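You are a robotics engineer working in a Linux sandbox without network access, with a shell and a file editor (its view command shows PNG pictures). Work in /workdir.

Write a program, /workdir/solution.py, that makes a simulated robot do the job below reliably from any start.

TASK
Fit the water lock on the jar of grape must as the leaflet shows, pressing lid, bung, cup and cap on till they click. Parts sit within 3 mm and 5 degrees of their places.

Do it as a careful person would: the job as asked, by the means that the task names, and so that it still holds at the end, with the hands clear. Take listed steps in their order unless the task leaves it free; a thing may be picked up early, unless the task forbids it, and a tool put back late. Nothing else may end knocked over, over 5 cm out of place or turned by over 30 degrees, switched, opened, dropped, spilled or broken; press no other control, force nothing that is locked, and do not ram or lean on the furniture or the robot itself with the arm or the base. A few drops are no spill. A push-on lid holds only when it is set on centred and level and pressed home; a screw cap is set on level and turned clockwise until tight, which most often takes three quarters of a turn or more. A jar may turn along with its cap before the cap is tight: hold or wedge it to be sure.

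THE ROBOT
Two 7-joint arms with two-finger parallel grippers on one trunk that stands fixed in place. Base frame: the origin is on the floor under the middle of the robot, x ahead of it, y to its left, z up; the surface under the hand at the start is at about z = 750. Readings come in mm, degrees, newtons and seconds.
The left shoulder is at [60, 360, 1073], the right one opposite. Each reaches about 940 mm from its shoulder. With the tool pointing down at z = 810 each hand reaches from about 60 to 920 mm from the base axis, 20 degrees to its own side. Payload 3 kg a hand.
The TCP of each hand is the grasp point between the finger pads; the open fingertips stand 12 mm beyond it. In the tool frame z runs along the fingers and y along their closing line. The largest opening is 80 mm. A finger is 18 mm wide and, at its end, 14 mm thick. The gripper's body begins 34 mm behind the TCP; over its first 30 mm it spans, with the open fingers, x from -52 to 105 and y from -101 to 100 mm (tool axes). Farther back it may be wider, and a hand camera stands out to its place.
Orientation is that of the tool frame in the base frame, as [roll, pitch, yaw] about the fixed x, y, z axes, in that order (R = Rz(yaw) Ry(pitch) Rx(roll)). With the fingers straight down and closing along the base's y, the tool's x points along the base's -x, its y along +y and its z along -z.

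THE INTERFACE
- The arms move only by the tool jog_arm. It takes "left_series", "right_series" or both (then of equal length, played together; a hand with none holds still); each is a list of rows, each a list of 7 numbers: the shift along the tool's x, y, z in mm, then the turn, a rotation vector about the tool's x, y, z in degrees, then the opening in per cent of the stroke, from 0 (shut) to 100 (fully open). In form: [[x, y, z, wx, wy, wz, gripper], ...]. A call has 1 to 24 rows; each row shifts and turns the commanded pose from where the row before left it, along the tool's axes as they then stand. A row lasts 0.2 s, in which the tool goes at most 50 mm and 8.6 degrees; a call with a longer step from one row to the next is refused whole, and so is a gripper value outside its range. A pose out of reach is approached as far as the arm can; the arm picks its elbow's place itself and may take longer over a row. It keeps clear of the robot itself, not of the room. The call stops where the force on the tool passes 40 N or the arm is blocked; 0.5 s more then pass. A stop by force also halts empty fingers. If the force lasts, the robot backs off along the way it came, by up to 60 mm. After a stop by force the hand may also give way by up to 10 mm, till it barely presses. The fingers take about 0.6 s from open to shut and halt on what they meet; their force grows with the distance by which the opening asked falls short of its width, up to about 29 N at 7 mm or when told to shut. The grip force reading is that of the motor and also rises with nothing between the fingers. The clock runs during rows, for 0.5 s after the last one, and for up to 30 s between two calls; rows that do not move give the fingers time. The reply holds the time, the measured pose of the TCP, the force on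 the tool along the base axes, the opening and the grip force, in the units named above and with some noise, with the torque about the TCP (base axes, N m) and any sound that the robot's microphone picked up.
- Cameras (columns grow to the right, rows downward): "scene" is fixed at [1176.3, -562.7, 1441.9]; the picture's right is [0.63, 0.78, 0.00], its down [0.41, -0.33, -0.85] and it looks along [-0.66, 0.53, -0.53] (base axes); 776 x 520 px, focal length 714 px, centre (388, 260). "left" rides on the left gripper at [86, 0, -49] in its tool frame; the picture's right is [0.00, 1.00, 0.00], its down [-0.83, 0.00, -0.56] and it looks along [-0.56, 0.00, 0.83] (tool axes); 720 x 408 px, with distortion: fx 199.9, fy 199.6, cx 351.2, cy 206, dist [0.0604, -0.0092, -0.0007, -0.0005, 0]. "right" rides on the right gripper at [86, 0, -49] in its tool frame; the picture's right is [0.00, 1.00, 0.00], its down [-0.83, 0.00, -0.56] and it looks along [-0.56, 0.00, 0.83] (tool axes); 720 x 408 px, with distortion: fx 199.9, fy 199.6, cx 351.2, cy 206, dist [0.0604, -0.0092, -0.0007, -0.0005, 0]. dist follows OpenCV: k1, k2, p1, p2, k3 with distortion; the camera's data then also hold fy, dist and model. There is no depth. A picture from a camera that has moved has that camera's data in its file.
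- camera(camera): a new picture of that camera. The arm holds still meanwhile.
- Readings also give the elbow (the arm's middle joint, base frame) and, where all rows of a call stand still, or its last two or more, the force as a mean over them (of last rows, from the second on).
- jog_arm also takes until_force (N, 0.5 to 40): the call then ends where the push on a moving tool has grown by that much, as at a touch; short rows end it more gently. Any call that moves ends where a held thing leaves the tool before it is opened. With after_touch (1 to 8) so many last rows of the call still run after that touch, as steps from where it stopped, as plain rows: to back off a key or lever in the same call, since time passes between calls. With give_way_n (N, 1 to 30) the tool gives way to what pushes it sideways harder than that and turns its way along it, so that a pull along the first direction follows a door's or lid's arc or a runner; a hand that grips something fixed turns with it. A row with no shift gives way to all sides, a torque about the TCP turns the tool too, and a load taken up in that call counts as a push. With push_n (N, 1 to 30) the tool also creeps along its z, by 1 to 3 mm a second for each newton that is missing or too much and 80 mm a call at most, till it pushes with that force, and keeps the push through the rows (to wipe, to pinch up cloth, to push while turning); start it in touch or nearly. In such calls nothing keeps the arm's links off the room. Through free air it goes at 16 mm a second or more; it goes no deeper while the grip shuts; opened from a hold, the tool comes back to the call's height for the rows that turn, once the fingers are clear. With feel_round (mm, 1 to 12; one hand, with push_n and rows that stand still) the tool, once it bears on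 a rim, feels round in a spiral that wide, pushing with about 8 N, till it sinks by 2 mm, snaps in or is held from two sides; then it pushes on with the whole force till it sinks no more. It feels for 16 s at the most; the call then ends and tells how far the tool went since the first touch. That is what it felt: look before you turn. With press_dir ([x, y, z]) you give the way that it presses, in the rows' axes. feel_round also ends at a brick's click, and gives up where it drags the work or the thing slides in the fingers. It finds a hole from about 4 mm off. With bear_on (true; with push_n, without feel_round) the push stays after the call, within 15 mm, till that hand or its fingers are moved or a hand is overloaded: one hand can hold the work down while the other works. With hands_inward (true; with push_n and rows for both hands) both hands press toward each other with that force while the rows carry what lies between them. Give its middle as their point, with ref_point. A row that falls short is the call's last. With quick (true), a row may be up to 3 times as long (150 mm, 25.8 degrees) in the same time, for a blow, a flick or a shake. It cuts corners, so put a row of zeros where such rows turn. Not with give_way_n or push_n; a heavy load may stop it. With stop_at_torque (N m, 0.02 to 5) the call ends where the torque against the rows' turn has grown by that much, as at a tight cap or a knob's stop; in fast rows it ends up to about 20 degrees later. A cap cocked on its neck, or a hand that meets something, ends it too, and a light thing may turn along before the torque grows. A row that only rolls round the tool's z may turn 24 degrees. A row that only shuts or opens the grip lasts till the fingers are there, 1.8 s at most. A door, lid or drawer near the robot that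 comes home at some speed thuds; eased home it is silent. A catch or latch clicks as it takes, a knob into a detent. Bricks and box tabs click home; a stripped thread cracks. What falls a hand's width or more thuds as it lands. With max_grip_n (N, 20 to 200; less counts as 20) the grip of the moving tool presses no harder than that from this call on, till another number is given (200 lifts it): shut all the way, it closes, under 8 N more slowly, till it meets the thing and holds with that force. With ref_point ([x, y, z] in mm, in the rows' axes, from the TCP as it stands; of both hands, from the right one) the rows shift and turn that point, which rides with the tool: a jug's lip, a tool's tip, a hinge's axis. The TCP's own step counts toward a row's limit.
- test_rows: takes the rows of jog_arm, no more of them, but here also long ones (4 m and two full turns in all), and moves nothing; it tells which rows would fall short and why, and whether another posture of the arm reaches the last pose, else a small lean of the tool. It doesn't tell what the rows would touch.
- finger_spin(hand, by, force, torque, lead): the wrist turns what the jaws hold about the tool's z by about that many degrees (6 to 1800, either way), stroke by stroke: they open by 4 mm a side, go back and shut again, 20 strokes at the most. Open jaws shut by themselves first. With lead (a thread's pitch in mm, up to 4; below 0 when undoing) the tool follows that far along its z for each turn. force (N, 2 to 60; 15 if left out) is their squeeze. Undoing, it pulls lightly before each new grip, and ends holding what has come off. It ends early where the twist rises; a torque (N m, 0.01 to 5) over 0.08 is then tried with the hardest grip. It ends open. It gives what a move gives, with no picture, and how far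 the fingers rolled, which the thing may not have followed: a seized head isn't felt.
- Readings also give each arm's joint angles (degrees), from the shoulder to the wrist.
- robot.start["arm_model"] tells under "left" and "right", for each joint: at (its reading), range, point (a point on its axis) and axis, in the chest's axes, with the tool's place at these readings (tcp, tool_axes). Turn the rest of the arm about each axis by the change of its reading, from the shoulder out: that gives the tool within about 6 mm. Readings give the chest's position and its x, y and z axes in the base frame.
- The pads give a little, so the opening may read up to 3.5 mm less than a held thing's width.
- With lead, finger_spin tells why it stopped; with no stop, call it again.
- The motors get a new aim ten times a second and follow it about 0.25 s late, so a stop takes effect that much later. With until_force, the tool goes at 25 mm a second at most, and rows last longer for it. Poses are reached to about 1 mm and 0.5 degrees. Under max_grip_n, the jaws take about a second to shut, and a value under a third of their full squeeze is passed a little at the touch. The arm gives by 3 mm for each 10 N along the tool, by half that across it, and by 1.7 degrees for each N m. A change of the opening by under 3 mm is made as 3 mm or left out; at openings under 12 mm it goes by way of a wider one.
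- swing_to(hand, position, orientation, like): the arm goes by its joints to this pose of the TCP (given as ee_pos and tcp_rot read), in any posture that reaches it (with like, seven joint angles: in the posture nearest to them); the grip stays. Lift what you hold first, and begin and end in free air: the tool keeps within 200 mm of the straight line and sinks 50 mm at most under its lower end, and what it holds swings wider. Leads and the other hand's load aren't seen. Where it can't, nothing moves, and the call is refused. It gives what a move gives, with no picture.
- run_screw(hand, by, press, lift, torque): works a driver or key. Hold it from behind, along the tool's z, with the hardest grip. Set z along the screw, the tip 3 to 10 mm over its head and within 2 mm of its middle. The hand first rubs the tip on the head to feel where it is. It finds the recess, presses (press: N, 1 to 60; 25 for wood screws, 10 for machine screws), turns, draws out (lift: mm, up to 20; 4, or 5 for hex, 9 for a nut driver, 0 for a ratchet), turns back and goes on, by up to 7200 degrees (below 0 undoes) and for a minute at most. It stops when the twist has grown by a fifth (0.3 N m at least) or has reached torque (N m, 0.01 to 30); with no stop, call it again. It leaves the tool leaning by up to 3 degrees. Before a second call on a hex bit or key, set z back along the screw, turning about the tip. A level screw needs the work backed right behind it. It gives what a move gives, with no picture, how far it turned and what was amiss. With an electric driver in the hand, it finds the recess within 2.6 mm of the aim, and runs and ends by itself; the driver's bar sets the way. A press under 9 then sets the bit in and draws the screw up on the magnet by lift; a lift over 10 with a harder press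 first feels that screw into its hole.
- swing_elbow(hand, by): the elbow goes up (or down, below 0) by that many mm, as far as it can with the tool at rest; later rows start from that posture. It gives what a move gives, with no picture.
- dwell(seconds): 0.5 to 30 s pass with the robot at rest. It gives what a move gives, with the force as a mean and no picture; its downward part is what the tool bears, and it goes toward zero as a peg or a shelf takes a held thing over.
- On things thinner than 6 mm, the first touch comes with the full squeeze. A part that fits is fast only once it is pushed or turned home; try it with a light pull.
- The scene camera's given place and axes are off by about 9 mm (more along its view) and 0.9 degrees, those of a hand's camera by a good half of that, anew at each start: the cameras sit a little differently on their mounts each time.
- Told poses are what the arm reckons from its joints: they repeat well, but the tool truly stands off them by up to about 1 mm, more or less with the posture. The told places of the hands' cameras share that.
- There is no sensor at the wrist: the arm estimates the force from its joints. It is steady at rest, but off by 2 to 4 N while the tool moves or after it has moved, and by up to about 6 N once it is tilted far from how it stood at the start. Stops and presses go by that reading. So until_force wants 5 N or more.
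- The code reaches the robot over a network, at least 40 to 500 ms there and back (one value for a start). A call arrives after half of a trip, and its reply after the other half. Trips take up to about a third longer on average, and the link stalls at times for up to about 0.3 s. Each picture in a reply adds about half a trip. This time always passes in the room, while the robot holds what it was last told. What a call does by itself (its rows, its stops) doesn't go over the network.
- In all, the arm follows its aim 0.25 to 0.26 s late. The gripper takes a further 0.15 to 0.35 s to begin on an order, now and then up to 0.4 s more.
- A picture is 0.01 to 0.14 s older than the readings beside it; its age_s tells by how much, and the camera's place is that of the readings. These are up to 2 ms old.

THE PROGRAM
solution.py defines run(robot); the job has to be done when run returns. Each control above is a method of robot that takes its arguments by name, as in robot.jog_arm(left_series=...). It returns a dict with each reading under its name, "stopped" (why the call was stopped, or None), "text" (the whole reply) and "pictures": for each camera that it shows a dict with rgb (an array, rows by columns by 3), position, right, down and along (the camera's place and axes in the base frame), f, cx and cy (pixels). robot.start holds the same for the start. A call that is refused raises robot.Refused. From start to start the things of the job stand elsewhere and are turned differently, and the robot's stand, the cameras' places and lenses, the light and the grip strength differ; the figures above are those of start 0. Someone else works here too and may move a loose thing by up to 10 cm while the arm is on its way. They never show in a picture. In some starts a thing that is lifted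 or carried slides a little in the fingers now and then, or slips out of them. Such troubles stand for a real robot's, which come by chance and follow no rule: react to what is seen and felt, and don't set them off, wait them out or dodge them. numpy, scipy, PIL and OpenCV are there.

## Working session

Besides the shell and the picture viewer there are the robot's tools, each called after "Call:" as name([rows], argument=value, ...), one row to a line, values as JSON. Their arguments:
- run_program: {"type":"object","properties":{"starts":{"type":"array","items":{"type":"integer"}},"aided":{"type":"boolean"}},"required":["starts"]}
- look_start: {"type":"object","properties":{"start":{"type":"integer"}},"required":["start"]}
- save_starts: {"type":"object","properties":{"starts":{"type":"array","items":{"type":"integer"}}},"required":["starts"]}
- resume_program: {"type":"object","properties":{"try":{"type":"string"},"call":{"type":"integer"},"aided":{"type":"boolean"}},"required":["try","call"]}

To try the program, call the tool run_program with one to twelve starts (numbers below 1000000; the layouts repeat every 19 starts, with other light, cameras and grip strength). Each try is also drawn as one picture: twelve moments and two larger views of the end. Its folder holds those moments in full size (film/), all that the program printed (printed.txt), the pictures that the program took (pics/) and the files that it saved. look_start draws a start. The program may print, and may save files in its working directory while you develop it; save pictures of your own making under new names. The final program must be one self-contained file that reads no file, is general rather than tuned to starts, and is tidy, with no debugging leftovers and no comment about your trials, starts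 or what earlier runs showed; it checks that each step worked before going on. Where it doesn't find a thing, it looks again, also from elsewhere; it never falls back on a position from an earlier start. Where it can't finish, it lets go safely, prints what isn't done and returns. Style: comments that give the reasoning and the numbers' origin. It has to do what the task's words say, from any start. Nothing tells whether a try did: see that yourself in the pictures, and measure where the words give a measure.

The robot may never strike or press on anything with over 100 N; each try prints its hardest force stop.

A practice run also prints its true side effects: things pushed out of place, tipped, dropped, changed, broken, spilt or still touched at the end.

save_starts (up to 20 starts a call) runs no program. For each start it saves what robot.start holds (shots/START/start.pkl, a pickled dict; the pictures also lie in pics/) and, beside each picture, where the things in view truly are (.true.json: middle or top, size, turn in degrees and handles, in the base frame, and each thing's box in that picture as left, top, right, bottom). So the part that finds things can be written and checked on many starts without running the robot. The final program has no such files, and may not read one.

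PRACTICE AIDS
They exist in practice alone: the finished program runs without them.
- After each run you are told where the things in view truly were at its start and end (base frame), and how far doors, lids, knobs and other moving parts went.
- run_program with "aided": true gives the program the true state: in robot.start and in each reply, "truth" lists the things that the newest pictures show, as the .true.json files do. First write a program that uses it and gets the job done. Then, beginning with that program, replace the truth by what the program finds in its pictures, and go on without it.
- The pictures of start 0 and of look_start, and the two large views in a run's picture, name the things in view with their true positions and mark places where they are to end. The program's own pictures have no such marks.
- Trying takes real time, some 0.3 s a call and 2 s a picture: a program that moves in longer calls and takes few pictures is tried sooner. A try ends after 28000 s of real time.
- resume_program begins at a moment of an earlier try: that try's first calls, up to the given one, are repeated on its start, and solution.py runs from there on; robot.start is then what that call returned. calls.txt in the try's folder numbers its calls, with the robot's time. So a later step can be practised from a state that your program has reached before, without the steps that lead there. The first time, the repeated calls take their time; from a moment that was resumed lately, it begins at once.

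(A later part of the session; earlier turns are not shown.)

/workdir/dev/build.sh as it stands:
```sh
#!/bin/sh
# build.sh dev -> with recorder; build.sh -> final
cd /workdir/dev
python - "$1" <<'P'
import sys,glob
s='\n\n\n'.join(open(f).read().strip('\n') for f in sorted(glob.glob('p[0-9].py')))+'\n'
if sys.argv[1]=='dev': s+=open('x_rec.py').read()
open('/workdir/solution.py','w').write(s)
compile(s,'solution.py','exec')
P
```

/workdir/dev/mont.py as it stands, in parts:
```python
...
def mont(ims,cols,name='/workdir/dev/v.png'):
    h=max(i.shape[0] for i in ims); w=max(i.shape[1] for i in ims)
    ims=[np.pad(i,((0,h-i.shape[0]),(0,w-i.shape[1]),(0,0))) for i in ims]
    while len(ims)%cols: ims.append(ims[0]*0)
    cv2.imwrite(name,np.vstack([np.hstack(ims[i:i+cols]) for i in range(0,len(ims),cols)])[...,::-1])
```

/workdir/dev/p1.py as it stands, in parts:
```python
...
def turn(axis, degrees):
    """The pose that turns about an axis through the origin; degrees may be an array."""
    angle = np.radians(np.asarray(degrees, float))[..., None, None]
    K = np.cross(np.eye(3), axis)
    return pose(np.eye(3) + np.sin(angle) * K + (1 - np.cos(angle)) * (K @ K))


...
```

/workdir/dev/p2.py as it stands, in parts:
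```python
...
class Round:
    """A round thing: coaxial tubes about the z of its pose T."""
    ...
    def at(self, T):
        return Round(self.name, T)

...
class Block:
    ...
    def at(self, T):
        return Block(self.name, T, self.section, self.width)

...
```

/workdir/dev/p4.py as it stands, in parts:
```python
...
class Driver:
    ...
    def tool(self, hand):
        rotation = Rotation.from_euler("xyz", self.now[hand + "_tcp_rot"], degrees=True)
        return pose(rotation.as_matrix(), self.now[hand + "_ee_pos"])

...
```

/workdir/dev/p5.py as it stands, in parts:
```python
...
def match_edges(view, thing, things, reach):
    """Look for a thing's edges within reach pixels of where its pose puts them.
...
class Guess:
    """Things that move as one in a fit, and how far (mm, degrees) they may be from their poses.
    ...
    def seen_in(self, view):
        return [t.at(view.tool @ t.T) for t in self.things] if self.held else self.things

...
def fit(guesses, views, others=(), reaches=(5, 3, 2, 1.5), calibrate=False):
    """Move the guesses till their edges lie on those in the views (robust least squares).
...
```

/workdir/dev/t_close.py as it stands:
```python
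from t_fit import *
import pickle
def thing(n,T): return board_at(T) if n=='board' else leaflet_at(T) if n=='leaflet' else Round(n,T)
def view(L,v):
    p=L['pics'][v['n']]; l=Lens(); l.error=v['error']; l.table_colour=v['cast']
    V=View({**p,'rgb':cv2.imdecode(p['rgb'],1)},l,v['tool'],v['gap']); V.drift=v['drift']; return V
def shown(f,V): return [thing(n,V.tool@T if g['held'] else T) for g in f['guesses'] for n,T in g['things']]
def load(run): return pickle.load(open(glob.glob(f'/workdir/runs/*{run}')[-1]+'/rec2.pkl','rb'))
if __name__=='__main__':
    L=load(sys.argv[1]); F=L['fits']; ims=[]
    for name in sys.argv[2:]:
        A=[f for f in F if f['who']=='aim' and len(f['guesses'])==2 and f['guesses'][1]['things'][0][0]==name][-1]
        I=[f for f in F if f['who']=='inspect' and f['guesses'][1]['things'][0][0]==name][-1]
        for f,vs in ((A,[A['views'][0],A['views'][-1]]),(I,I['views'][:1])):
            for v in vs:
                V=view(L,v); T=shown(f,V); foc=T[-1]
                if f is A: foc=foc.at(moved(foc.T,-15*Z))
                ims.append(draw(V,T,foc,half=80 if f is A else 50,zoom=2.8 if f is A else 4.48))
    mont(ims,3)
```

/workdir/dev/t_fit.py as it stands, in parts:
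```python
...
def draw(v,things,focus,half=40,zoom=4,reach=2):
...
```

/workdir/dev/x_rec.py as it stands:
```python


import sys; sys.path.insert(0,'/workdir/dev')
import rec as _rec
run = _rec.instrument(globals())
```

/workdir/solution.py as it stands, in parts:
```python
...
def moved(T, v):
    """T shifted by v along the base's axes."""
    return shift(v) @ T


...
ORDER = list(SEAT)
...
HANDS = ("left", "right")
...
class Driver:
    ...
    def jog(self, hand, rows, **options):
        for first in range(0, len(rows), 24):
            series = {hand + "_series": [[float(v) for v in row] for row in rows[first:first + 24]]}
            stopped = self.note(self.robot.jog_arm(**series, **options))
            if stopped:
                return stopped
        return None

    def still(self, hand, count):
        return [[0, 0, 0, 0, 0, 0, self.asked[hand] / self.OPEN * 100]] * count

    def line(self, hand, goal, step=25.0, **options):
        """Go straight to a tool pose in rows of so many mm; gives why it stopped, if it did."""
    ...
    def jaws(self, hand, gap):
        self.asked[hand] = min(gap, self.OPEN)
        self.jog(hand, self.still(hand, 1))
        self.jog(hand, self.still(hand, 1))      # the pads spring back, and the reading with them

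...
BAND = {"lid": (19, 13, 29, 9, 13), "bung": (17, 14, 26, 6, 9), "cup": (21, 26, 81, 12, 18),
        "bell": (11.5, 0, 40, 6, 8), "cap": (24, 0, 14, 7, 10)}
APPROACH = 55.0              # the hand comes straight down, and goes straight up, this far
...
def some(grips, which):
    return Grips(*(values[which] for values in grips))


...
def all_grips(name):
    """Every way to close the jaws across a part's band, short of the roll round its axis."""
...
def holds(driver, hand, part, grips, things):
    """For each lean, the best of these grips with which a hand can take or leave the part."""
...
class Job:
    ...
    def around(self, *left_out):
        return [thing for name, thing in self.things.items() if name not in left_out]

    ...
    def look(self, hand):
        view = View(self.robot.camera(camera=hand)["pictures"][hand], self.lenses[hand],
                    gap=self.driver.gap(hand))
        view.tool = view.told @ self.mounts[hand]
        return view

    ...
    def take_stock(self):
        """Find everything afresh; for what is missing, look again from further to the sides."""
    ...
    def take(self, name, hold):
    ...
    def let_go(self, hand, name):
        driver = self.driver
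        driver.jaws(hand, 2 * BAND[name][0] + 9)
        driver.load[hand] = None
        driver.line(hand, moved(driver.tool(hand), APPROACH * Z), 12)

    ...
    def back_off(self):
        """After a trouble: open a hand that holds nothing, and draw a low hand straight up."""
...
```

```bash
cd /workdir/dev; cat > t_x.py <<'P'
from t_close import *
ims=[]
for run,names in(('012_start38',('lid','bung')),('012_start45',('lid',))):
  L=load(run); F=L['fits']
  for name in names:
    i=[i for i,f in enumerate(F) if f['who']=='measure_held' and f['guesses'][0]['things'][0][0]==name][0]; f=F[i]
    V=view(L,f['views'][0]); a=thing(*f['guesses'][0]['before'][0]); a=a.at(V.tool@a.T)
    g=F[i-1]; V0=view(L,g['views'][0]); b=shown(g,V0)[0]; h=100 if name=='lid' else 55
    ims+=[draw(V0,[b],b,h,200/h),draw(V,[a],a,h,200/h)]
    print(name,g['truth'][name],f['truth'][name],V0.tool[:3,3],V.tool[:3,3],L['pics'][V.n if hasattr(V,'n') else f['views'][0]['n']].get('age_s'),sep='\n')
mont(ims[::2]+ims[1::2],3)
P
python t_x.py
```

```text
lid
{'name': 'collared lid', 'centre': [574.0, -192.0, 771.0], 'size': [89.0, 89.0, 29.0], 'yaw': -3.0, 'tilt': 9, 'foot_top_z': [750.0, 793.0]}
{'name': 'collared lid', 'centre': [573.0, -193.0, 826.0], 'size': [89.0, 89.0, 29.0], 'yaw': -2.0, 'tilt': 10, 'foot_top_z': [804.0, 848.0]}
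[ 572.93349528 -193.06988272  784.93811569]
[ 572.36554113 -193.59549937  839.54517827]
0.05
bung
{'name': 'rubber bung', 'centre': [609.0, -74.0, 771.0], 'size': [34.0, 34.0, 26.0], 'yaw': -29.0, 'tilt': 0, 'foot_top_z': [758.0, 784.0]}
{'name': 'rubber bung', 'centre': [607.0, -74.0, 826.0], 'size': [34.0, 34.0, 26.0], 'yaw': -28.0, 'tilt': 1, 'foot_top_z': [813.0, 839.0]}
[606.39344193 -72.49816251 787.76670127]
[605.69418854 -72.86603867 843.27578876]
0.051
lid
{'name': 'collared lid', 'centre': [707.0, 107.0, 772.0], 'size': [89.0, 89.0, 29.0], 'yaw': -152.0, 'tilt': 0, 'foot_top_z': [758.0, 787.0]}
{'name': 'collared lid', 'centre': [707.0, 107.0, 828.0], 'size': [89.0, 89.0, 29.0], 'yaw': -152.0, 'tilt': 0, 'foot_top_z': [814.0, 843.0]}
[705.21487416 109.22640635 785.72608854]
[705.2702033  108.83310677 841.2935741 ]
0.1
```

View /workdir/dev/v.png

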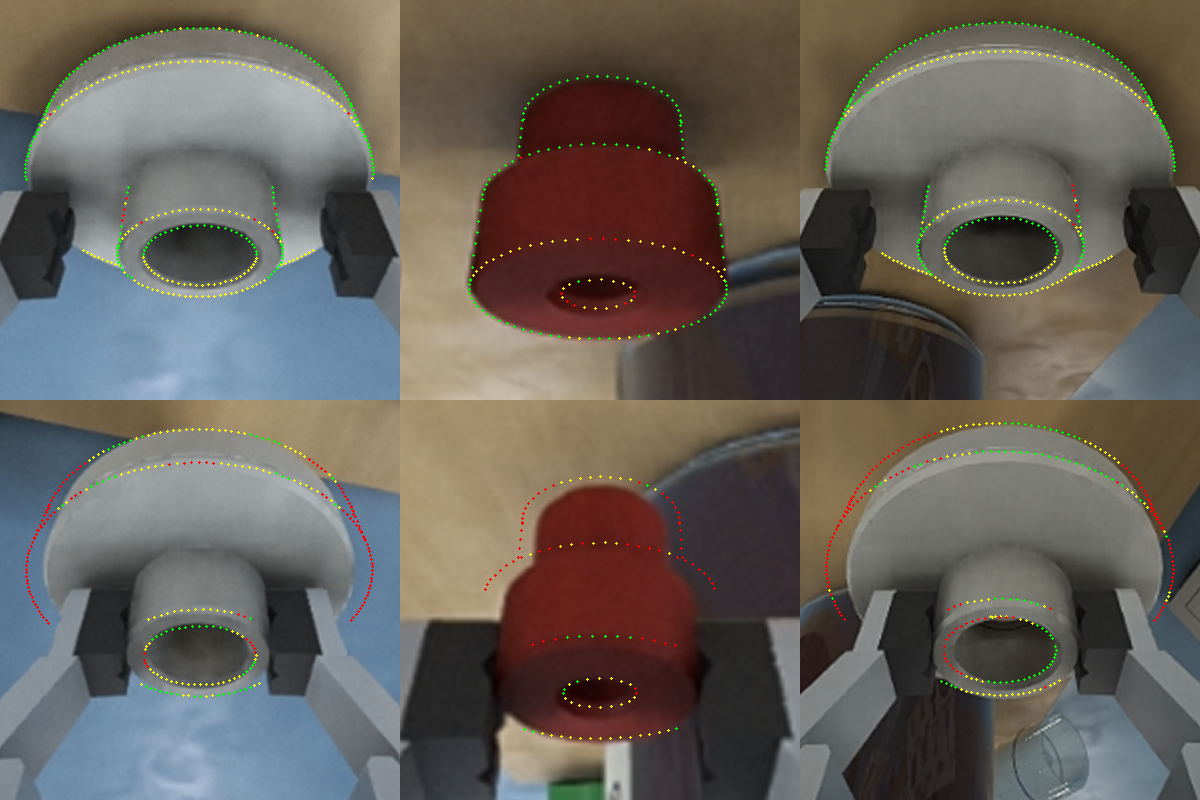

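```bash
cd /workdir/dev; cat > x_probe.py <<'P'


class Job(Job):
    def measure_held(self, hand, view): return 0
    def run(self):
        d=self.driver; self.take_stock(); out=[]
        for name in ORDER:
            part=self.things[name]; grips=all_grips(name); grips=some(grips,(grips.leans>=0)&(grips.leans<=60))
            takes=sorted([h for hand in HANDS for h in holds(d,hand,part,grips,self.around(name))],key=lambda h:h.cost+h.lean/100)
            hold=takes[0]; hand=hold.hand
            try: self.take(name,hold)
            except Trouble as t: print(t); self.back_off(); self.take_stock(); continue
            w=2*BAND[name][0]
            def shot(tag):
                d.jog(hand,d.still(hand,3)); v=self.look(hand)
                out.append(dict(name=name,tag=tag,n=v.n,tool=v.tool,gap=v.gap,error=v.lens.error,drift=v.drift,cast=v.lens.table_colour,T=d.load[hand].T,force=d.now[hand+'_finger_force']))
            shot('full')
            for n in (26,23,20):
                d.jog(hand,d.still(hand,3),max_grip_n=n); shot(n)
            if name=='bung':
                d.jaws(hand,32); shot('32')
            d.jog(hand,d.still(hand,1),max_grip_n=200)
            d.line(hand,moved(d.tool(hand),-(APPROACH-1)*Z),5,until_force=6)
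            self.things[name]=part; self.let_go(hand,name)
        import pickle; pickle.dump(out,open('probe.pkl','wb'))
P
./build.sh; cat x_probe.py x_rec.py >> ../solution.py
```

```text
(no output)
```

Call:
run_program(starts=[38], aided=true)

```text
start 38: the program ran to its end; ended at 278 s after 202 calls; force stops 0; side effects: none; picture: runs/013_start38/film.png
truly, at the start (base frame, mm): water lock bell middle [674.0, -134.0, 778.0], turned -10.0 degrees; collared lid middle [574.0, -192.0, 771.0], turned -3.0 degrees; rubber bung middle [609.0, -74.0, 771.0], turned -29.0 degrees; water lock cup middle [483.0, 224.0, 779.0], turned 100.0 degrees; vented cap middle [678.0, 237.0, 765.0], turned -122.0 degrees; water lock leaflet middle [327.0, -226.0, 883.0], turned 95.0 degrees; jar of grape must middle [570.0, 25.0, 840.0], turned 90.0 degrees; wine board middle [590.0, 25.0, 768.0], turned 90.0 degrees
truly, at the end (base frame, mm): water lock bell middle [674.0, -134.0, 778.0], turned -10.0 degrees; collared lid middle [512.0, -254.0, 764.0], turned -1.0 degrees; rubber bung middle [608.0, -74.0, 771.0], turned -29.0 degrees; water lock cup middle [486.0, 227.0, 779.0], turned 37.0 degrees; vented cap middle [679.0, 237.0, 765.0], turned -122.0 degrees; jar of grape must middle [570.0, 25.0, 840.0], turned 90.0 degrees; wine board middle [590.0, 25.0, 768.0], turned 90.0 degrees; dairy board middle [690.0, 165.0, 444.0], turned 90.0 degrees
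the lid is not where it was seen
```

```bash
cd /workdir/dev; cat > t_sq.py <<'P'
from t_close import *
run=glob.glob('/workdir/runs/*'+sys.argv[1])[-1]; L=load(sys.argv[1]); P=pickle.load(open(run+'/probe.pkl','rb'))
for p in P:
    V=view(L,p); part=Round(p['name'],p['T']); best=[]
    for s in np.arange(0.78,1.02,0.01):
      for bx in (0,0.5):
        S=np.diag([1+bx*(1-s),s,1,1]); g=Guess([part.at(S@part.T)],(0.4,1,0.4),(.5,.7,.5),held=True); fit([g],[V],reaches=(3,2,1.5))
        t=g.seen_in(V)[0]; _,_,fd,w,o=match_edges(V,t,[t],1.5)
        best.append((np.sum(o*w*np.exp(-(fd/0.6)**2))/o.sum(),s,bx,g.change[:3].round(1)))
    b=max(best,key=lambda b:b[0]); print(p['name'],p['tag'],'gap',p['gap'],'F',p['force'],'-> s %.2f bulge %.1f score %.2f'%(b[1],b[2],b[0]),b[3])
P
python t_sq.py 013_start38
```

```text
bung full gap 25.8 F 43.8 -> s 0.82 bulge 0.0 score 0.84 [-0.4 -0.1 -0.7]
bung 26 gap 27.6 F 29.4 -> s 0.86 bulge 0.0 score 0.83 [-0.3 -0.2 -0.7]
bung 23 gap 28.1 F 25.1 -> s 0.88 bulge 0.0 score 0.83 [-0.3 -0.2 -0.7]
bung 20 gap 28.3 F 23.9 -> s 0.89 bulge 0.0 score 0.82 [-0.4 -0.1 -0.7]
bung 32 gap 32.5 F 0.1 -> s 0.78 bulge 0.0 score 0.02 [ 0.  -0.1  0. ]
cup full gap 41.0 F 43.7 -> s 0.98 bulge 0.5 score 0.55 [0.3 0.3 0.8]
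cup 26 gap 41.2 F 27.2 -> s 1.01 bulge 0.0 score 0.53 [0.7 0.9 0.7]
cup 23 gap 41.2 F 22.1 -> s 0.98 bulge 0.5 score 0.55 [0.3 0.3 0.8]
cup 20 gap 41.2 F 22.5 -> s 0.98 bulge 0.5 score 0.54 [0.3 0.2 0.9]
bell full gap 21.9 F 44.0 -> s 1.00 bulge 0.0 score 0.80 [-0.8  0.2 -1.1]
bell 26 gap 22.0 F 27.7 -> s 1.00 bulge 0.0 score 0.78 [-0.8  0.1 -1.1]
bell 23 gap 22.0 F 22.8 -> s 1.00 bulge 0.0 score 0.80 [-0.8  0.1 -1.1]
bell 20 gap 22.0 F 22.7 -> s 1.00 bulge 0.0 score 0.79 [-0.8  0.1 -1.1]
cap full gap 47.1 F 44.1 -> s 1.01 bulge 0.5 score 0.94 [0.5 1.  0.6]
cap 26 gap 47.3 F 27.3 -> s 1.01 bulge 0.0 score 0.94 [0.5 1.  0.7]
cap 23 gap 47.5 F 21.2 -> s 1.01 bulge 0.0 score 0.94 [0.5 1.  0.7]
cap 20 gap 47.5 F 22.5 -> s 1.01 bulge 0.5 score 0.94 [0.5 1.  0.6]
```

```bash
cd /workdir/dev; cat > t_sq2.py <<'P'
from t_close import *
for run in sys.argv[1:]:
    L=load(run); F=L['fits']; seen=set()
    for i,f in enumerate(F):
        if f['who']=='measure_held' and f['views'][0]['n'] not in seen:
            seen.add(f['views'][0]['n']); V=view(L,f['views'][0]); n=f['guesses'][0]['things'][0][0]
            if F[i-1]['who']=='measure_loose': part=thing(*f['guesses'][0]['before'][0])
            if n not in('lid','bung'): continue
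            pic=L['pics'][f['views'][0]['n']]; now=[d for _,_,_,d in L['log'][:pic['call']] if 'left_ee_pos' in d][-1]
            best=[]
            for s in np.arange(0.78,1.02,0.01):
              for a in (-20,-10,0,10,20):
                S=turn(Z,a)@np.diag([1,s,1,1])@turn(Z,-a); g=Guess([part.at(S@part.T)],(0.6,1,0.6),(.5,.7,.5),held=True); fit([g],[V],reaches=(3,2,1.5))
                t=g.seen_in(V)[0]; _,_,fd,w,o=match_edges(V,t,[t],1.5)
                best.append((np.sum(o*w*np.exp(-(fd/0.6)**2))/o.sum(),s,a,g.change[:3].round(1)))
            b=max(best,key=lambda b:b[0]); print(run[-2:],n,'gap',V.gap,'F',now[pic['cam']+'_finger_force'],'z',V.tool[2,3].round(),'-> s %.2f turn %d score %.2f'%(b[1],b[2],b[0]),b[3])
P
python t_sq2.py 012_start38 012_start40 012_start45
```

```text
38 lid gap 32.7 F 43.9 z 840.0 -> s 0.90 turn 0 score 0.91 [ 1.1 -0.2 -0.7]
38 lid gap 32.7 F 43.9 z 1007.0 -> s 0.90 turn 0 score 0.82 [ 1.1 -0.1 -0.7]
38 lid gap 32.7 F 44.2 z 983.0 -> s 0.90 turn 0 score 0.84 [ 1.1 -0.1 -1.1]
38 lid gap 36.1 F 43.9 z 965.0 -> s 1.00 turn -20 score 0.91 [ 0.9 -0.1 -1.2]
38 bung gap 25.8 F 44.1 z 843.0 -> s 0.82 turn 0 score 0.81 [-0.5  0.1 -0.6]
38 bung gap 25.5 F 44.3 z 1022.0 -> s 0.80 turn 0 score 0.62 [ 0.5 -0.2  1.4]
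38 bung gap 25.5 F 43.9 z 1009.0 -> s 0.79 turn 0 score 0.60 [ 0.6 -0.1  1.5]
38 bung gap 25.5 F 44.3 z 1015.0 -> s 0.80 turn 0 score 0.63 [ 0.6 -0.1  1.6]
38 bung gap 26.2 F 43.7 z 840.0 -> s 0.82 turn 0 score 0.75 [-0.4 -0.2 -0.3]
38 bung gap 26.0 F 44.1 z 832.0 -> s 0.81 turn 0 score 0.69 [ 0.3 -0.3  1.1]
38 bung gap 26.2 F 43.8 z 832.0 -> s 0.82 turn 0 score 0.82 [ 1.3 -0.2  0.9]
38 bung gap 26.2 F 44.1 z 1014.0 -> s 0.81 turn 0 score 0.74 [ 1.4 -0.2  1. ]
38 bung gap 28.9 F 45.6 z 986.0 -> s 0.98 turn 10 score 0.47 [ 0.8 -0.2  0.6]
38 bung gap 32.7 F 43.7 z 997.0 -> s 1.01 turn 0 score 0.59 [ 1.  -0.3  0.6]
40 lid gap 36.9 F 33.6 z 841.0 -> s 1.00 turn -20 score 0.91 [ 0.   0.7 -1.1]
40 lid gap 36.9 F 33.8 z 999.0 -> s 1.00 turn -20 score 0.91 [ 0.1  0.7 -1.1]
40 lid gap 36.9 F 34.2 z 975.0 -> s 1.00 turn -20 score 0.86 [ 0.   0.7 -1.6]
40 lid gap 36.9 F 34.2 z 957.0 -> s 1.00 turn -20 score 0.90 [ 0.1  0.8 -1.7]
40 bung gap 27.8 F 33.7 z 844.0 -> s 0.86 turn 0 score 0.82 [ 0.1  0.6 -0.6]
40 bung gap 27.6 F 34.0 z 1020.0 -> s 0.86 turn 0 score 0.82 [ 0.1  0.6 -0.5]
40 bung gap 27.8 F 33.9 z 1000.0 -> s 0.87 turn 0 score 0.86 [-0.1  0.7 -0.7]
40 bung gap 30.2 F 34.6 z 983.0 -> s 0.98 turn 0 score 0.85 [ 0.2  0.6 -0.6]
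45 lid gap 33.0 F 27.9 z 841.0 -> s 0.91 turn 0 score 0.92 [ 0.3  1.3 -1.2]
45 lid gap 33.0 F 27.8 z 1005.0 -> s 0.91 turn 0 score 0.89 [ 0.2  1.2 -1.1]
45 lid gap 33.0 F 28.1 z 983.0 -> s 0.91 turn 0 score 0.84 [ 0.3  1.2 -1.5]
45 lid gap 34.5 F 28.5 z 965.0 -> s 0.97 turn 0 score 0.88 [ 0.5  1.1 -2. ]
45 bung gap 28.4 F 28.1 z 841.0 -> s 0.87 turn 0 score 0.88 [-0.4 -0.7 -0. ]
45 bung gap 28.4 F 27.7 z 1016.0 -> s 0.87 turn 0 score 0.88 [-0.3 -0.6 -0. ]
45 bung gap 28.4 F 28.5 z 999.0 -> s 0.86 turn 0 score 0.79 [-0.4 -0.6 -0.3]
45 bung gap 30.6 F 28.5 z 981.0 -> s 0.97 turn 0 score 0.82 [-0.4 -0.4 -0.4]
```

```bash
cd /workdir/dev; cat > t_x.py <<'P'
from t_close import *
ims=[]
for run in('012_start38','012_start40'):
  L=load(run); F=L['fits']
  f=[f for f in F if f['who']=='inspect' and f['guesses'][1]['things'][0][0]=='bell'][-1]
  print(f['truth']['bell'],f['truth']['cup'])
  for v in f['views']:
    V=view(L,v); T=shown(f,V); ims.append(draw(V,T[-1:],T[-1],45,4.4))
  f=[f for f in F if f['who']=='aim' and len(f['guesses'])==2 and f['guesses'][1]['things'][0][0]=='bell'][-1]
  V=view(L,f['views'][-1]); T=shown(f,V); ims.append(draw(V,T,T[-1].at(moved(T[-1].T,-25*Z)),80,2.475))
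mont(ims,3)
print([k for k in [d for n,_,_,d in L['log'] if n=='camera'][0]])
P
python t_x.py
```

```text
{'name': 'water lock bell', 'centre': [570.0, 25.0, 979.0], 'size': [23.0, 23.0, 40.0], 'yaw': -19.0, 'tilt': 0, 'foot_top_z': [959.0, 999.0]} {'name': 'water lock cup', 'centre': [570.0, 25.0, 969.0], 'size': [42.0, 42.0, 81.0], 'yaw': 13.0, 'tilt': 0, 'foot_top_z': [929.0, 1010.0]}
{'name': 'water lock bell', 'centre': [671.0, -28.0, 979.0], 'size': [23.0, 23.0, 40.0], 'yaw': 122.0, 'tilt': 0, 'foot_top_z': [959.0, 999.0]} {'name': 'water lock cup', 'centre': [670.0, -25.0, 969.0], 'size': [42.0, 42.0, 81.0], 'yaw': 19.0, 'tilt': 0, 'foot_top_z': [929.0, 1010.0]}
['stopped', 'text', 'taken', 'truth', 'pictures']
```

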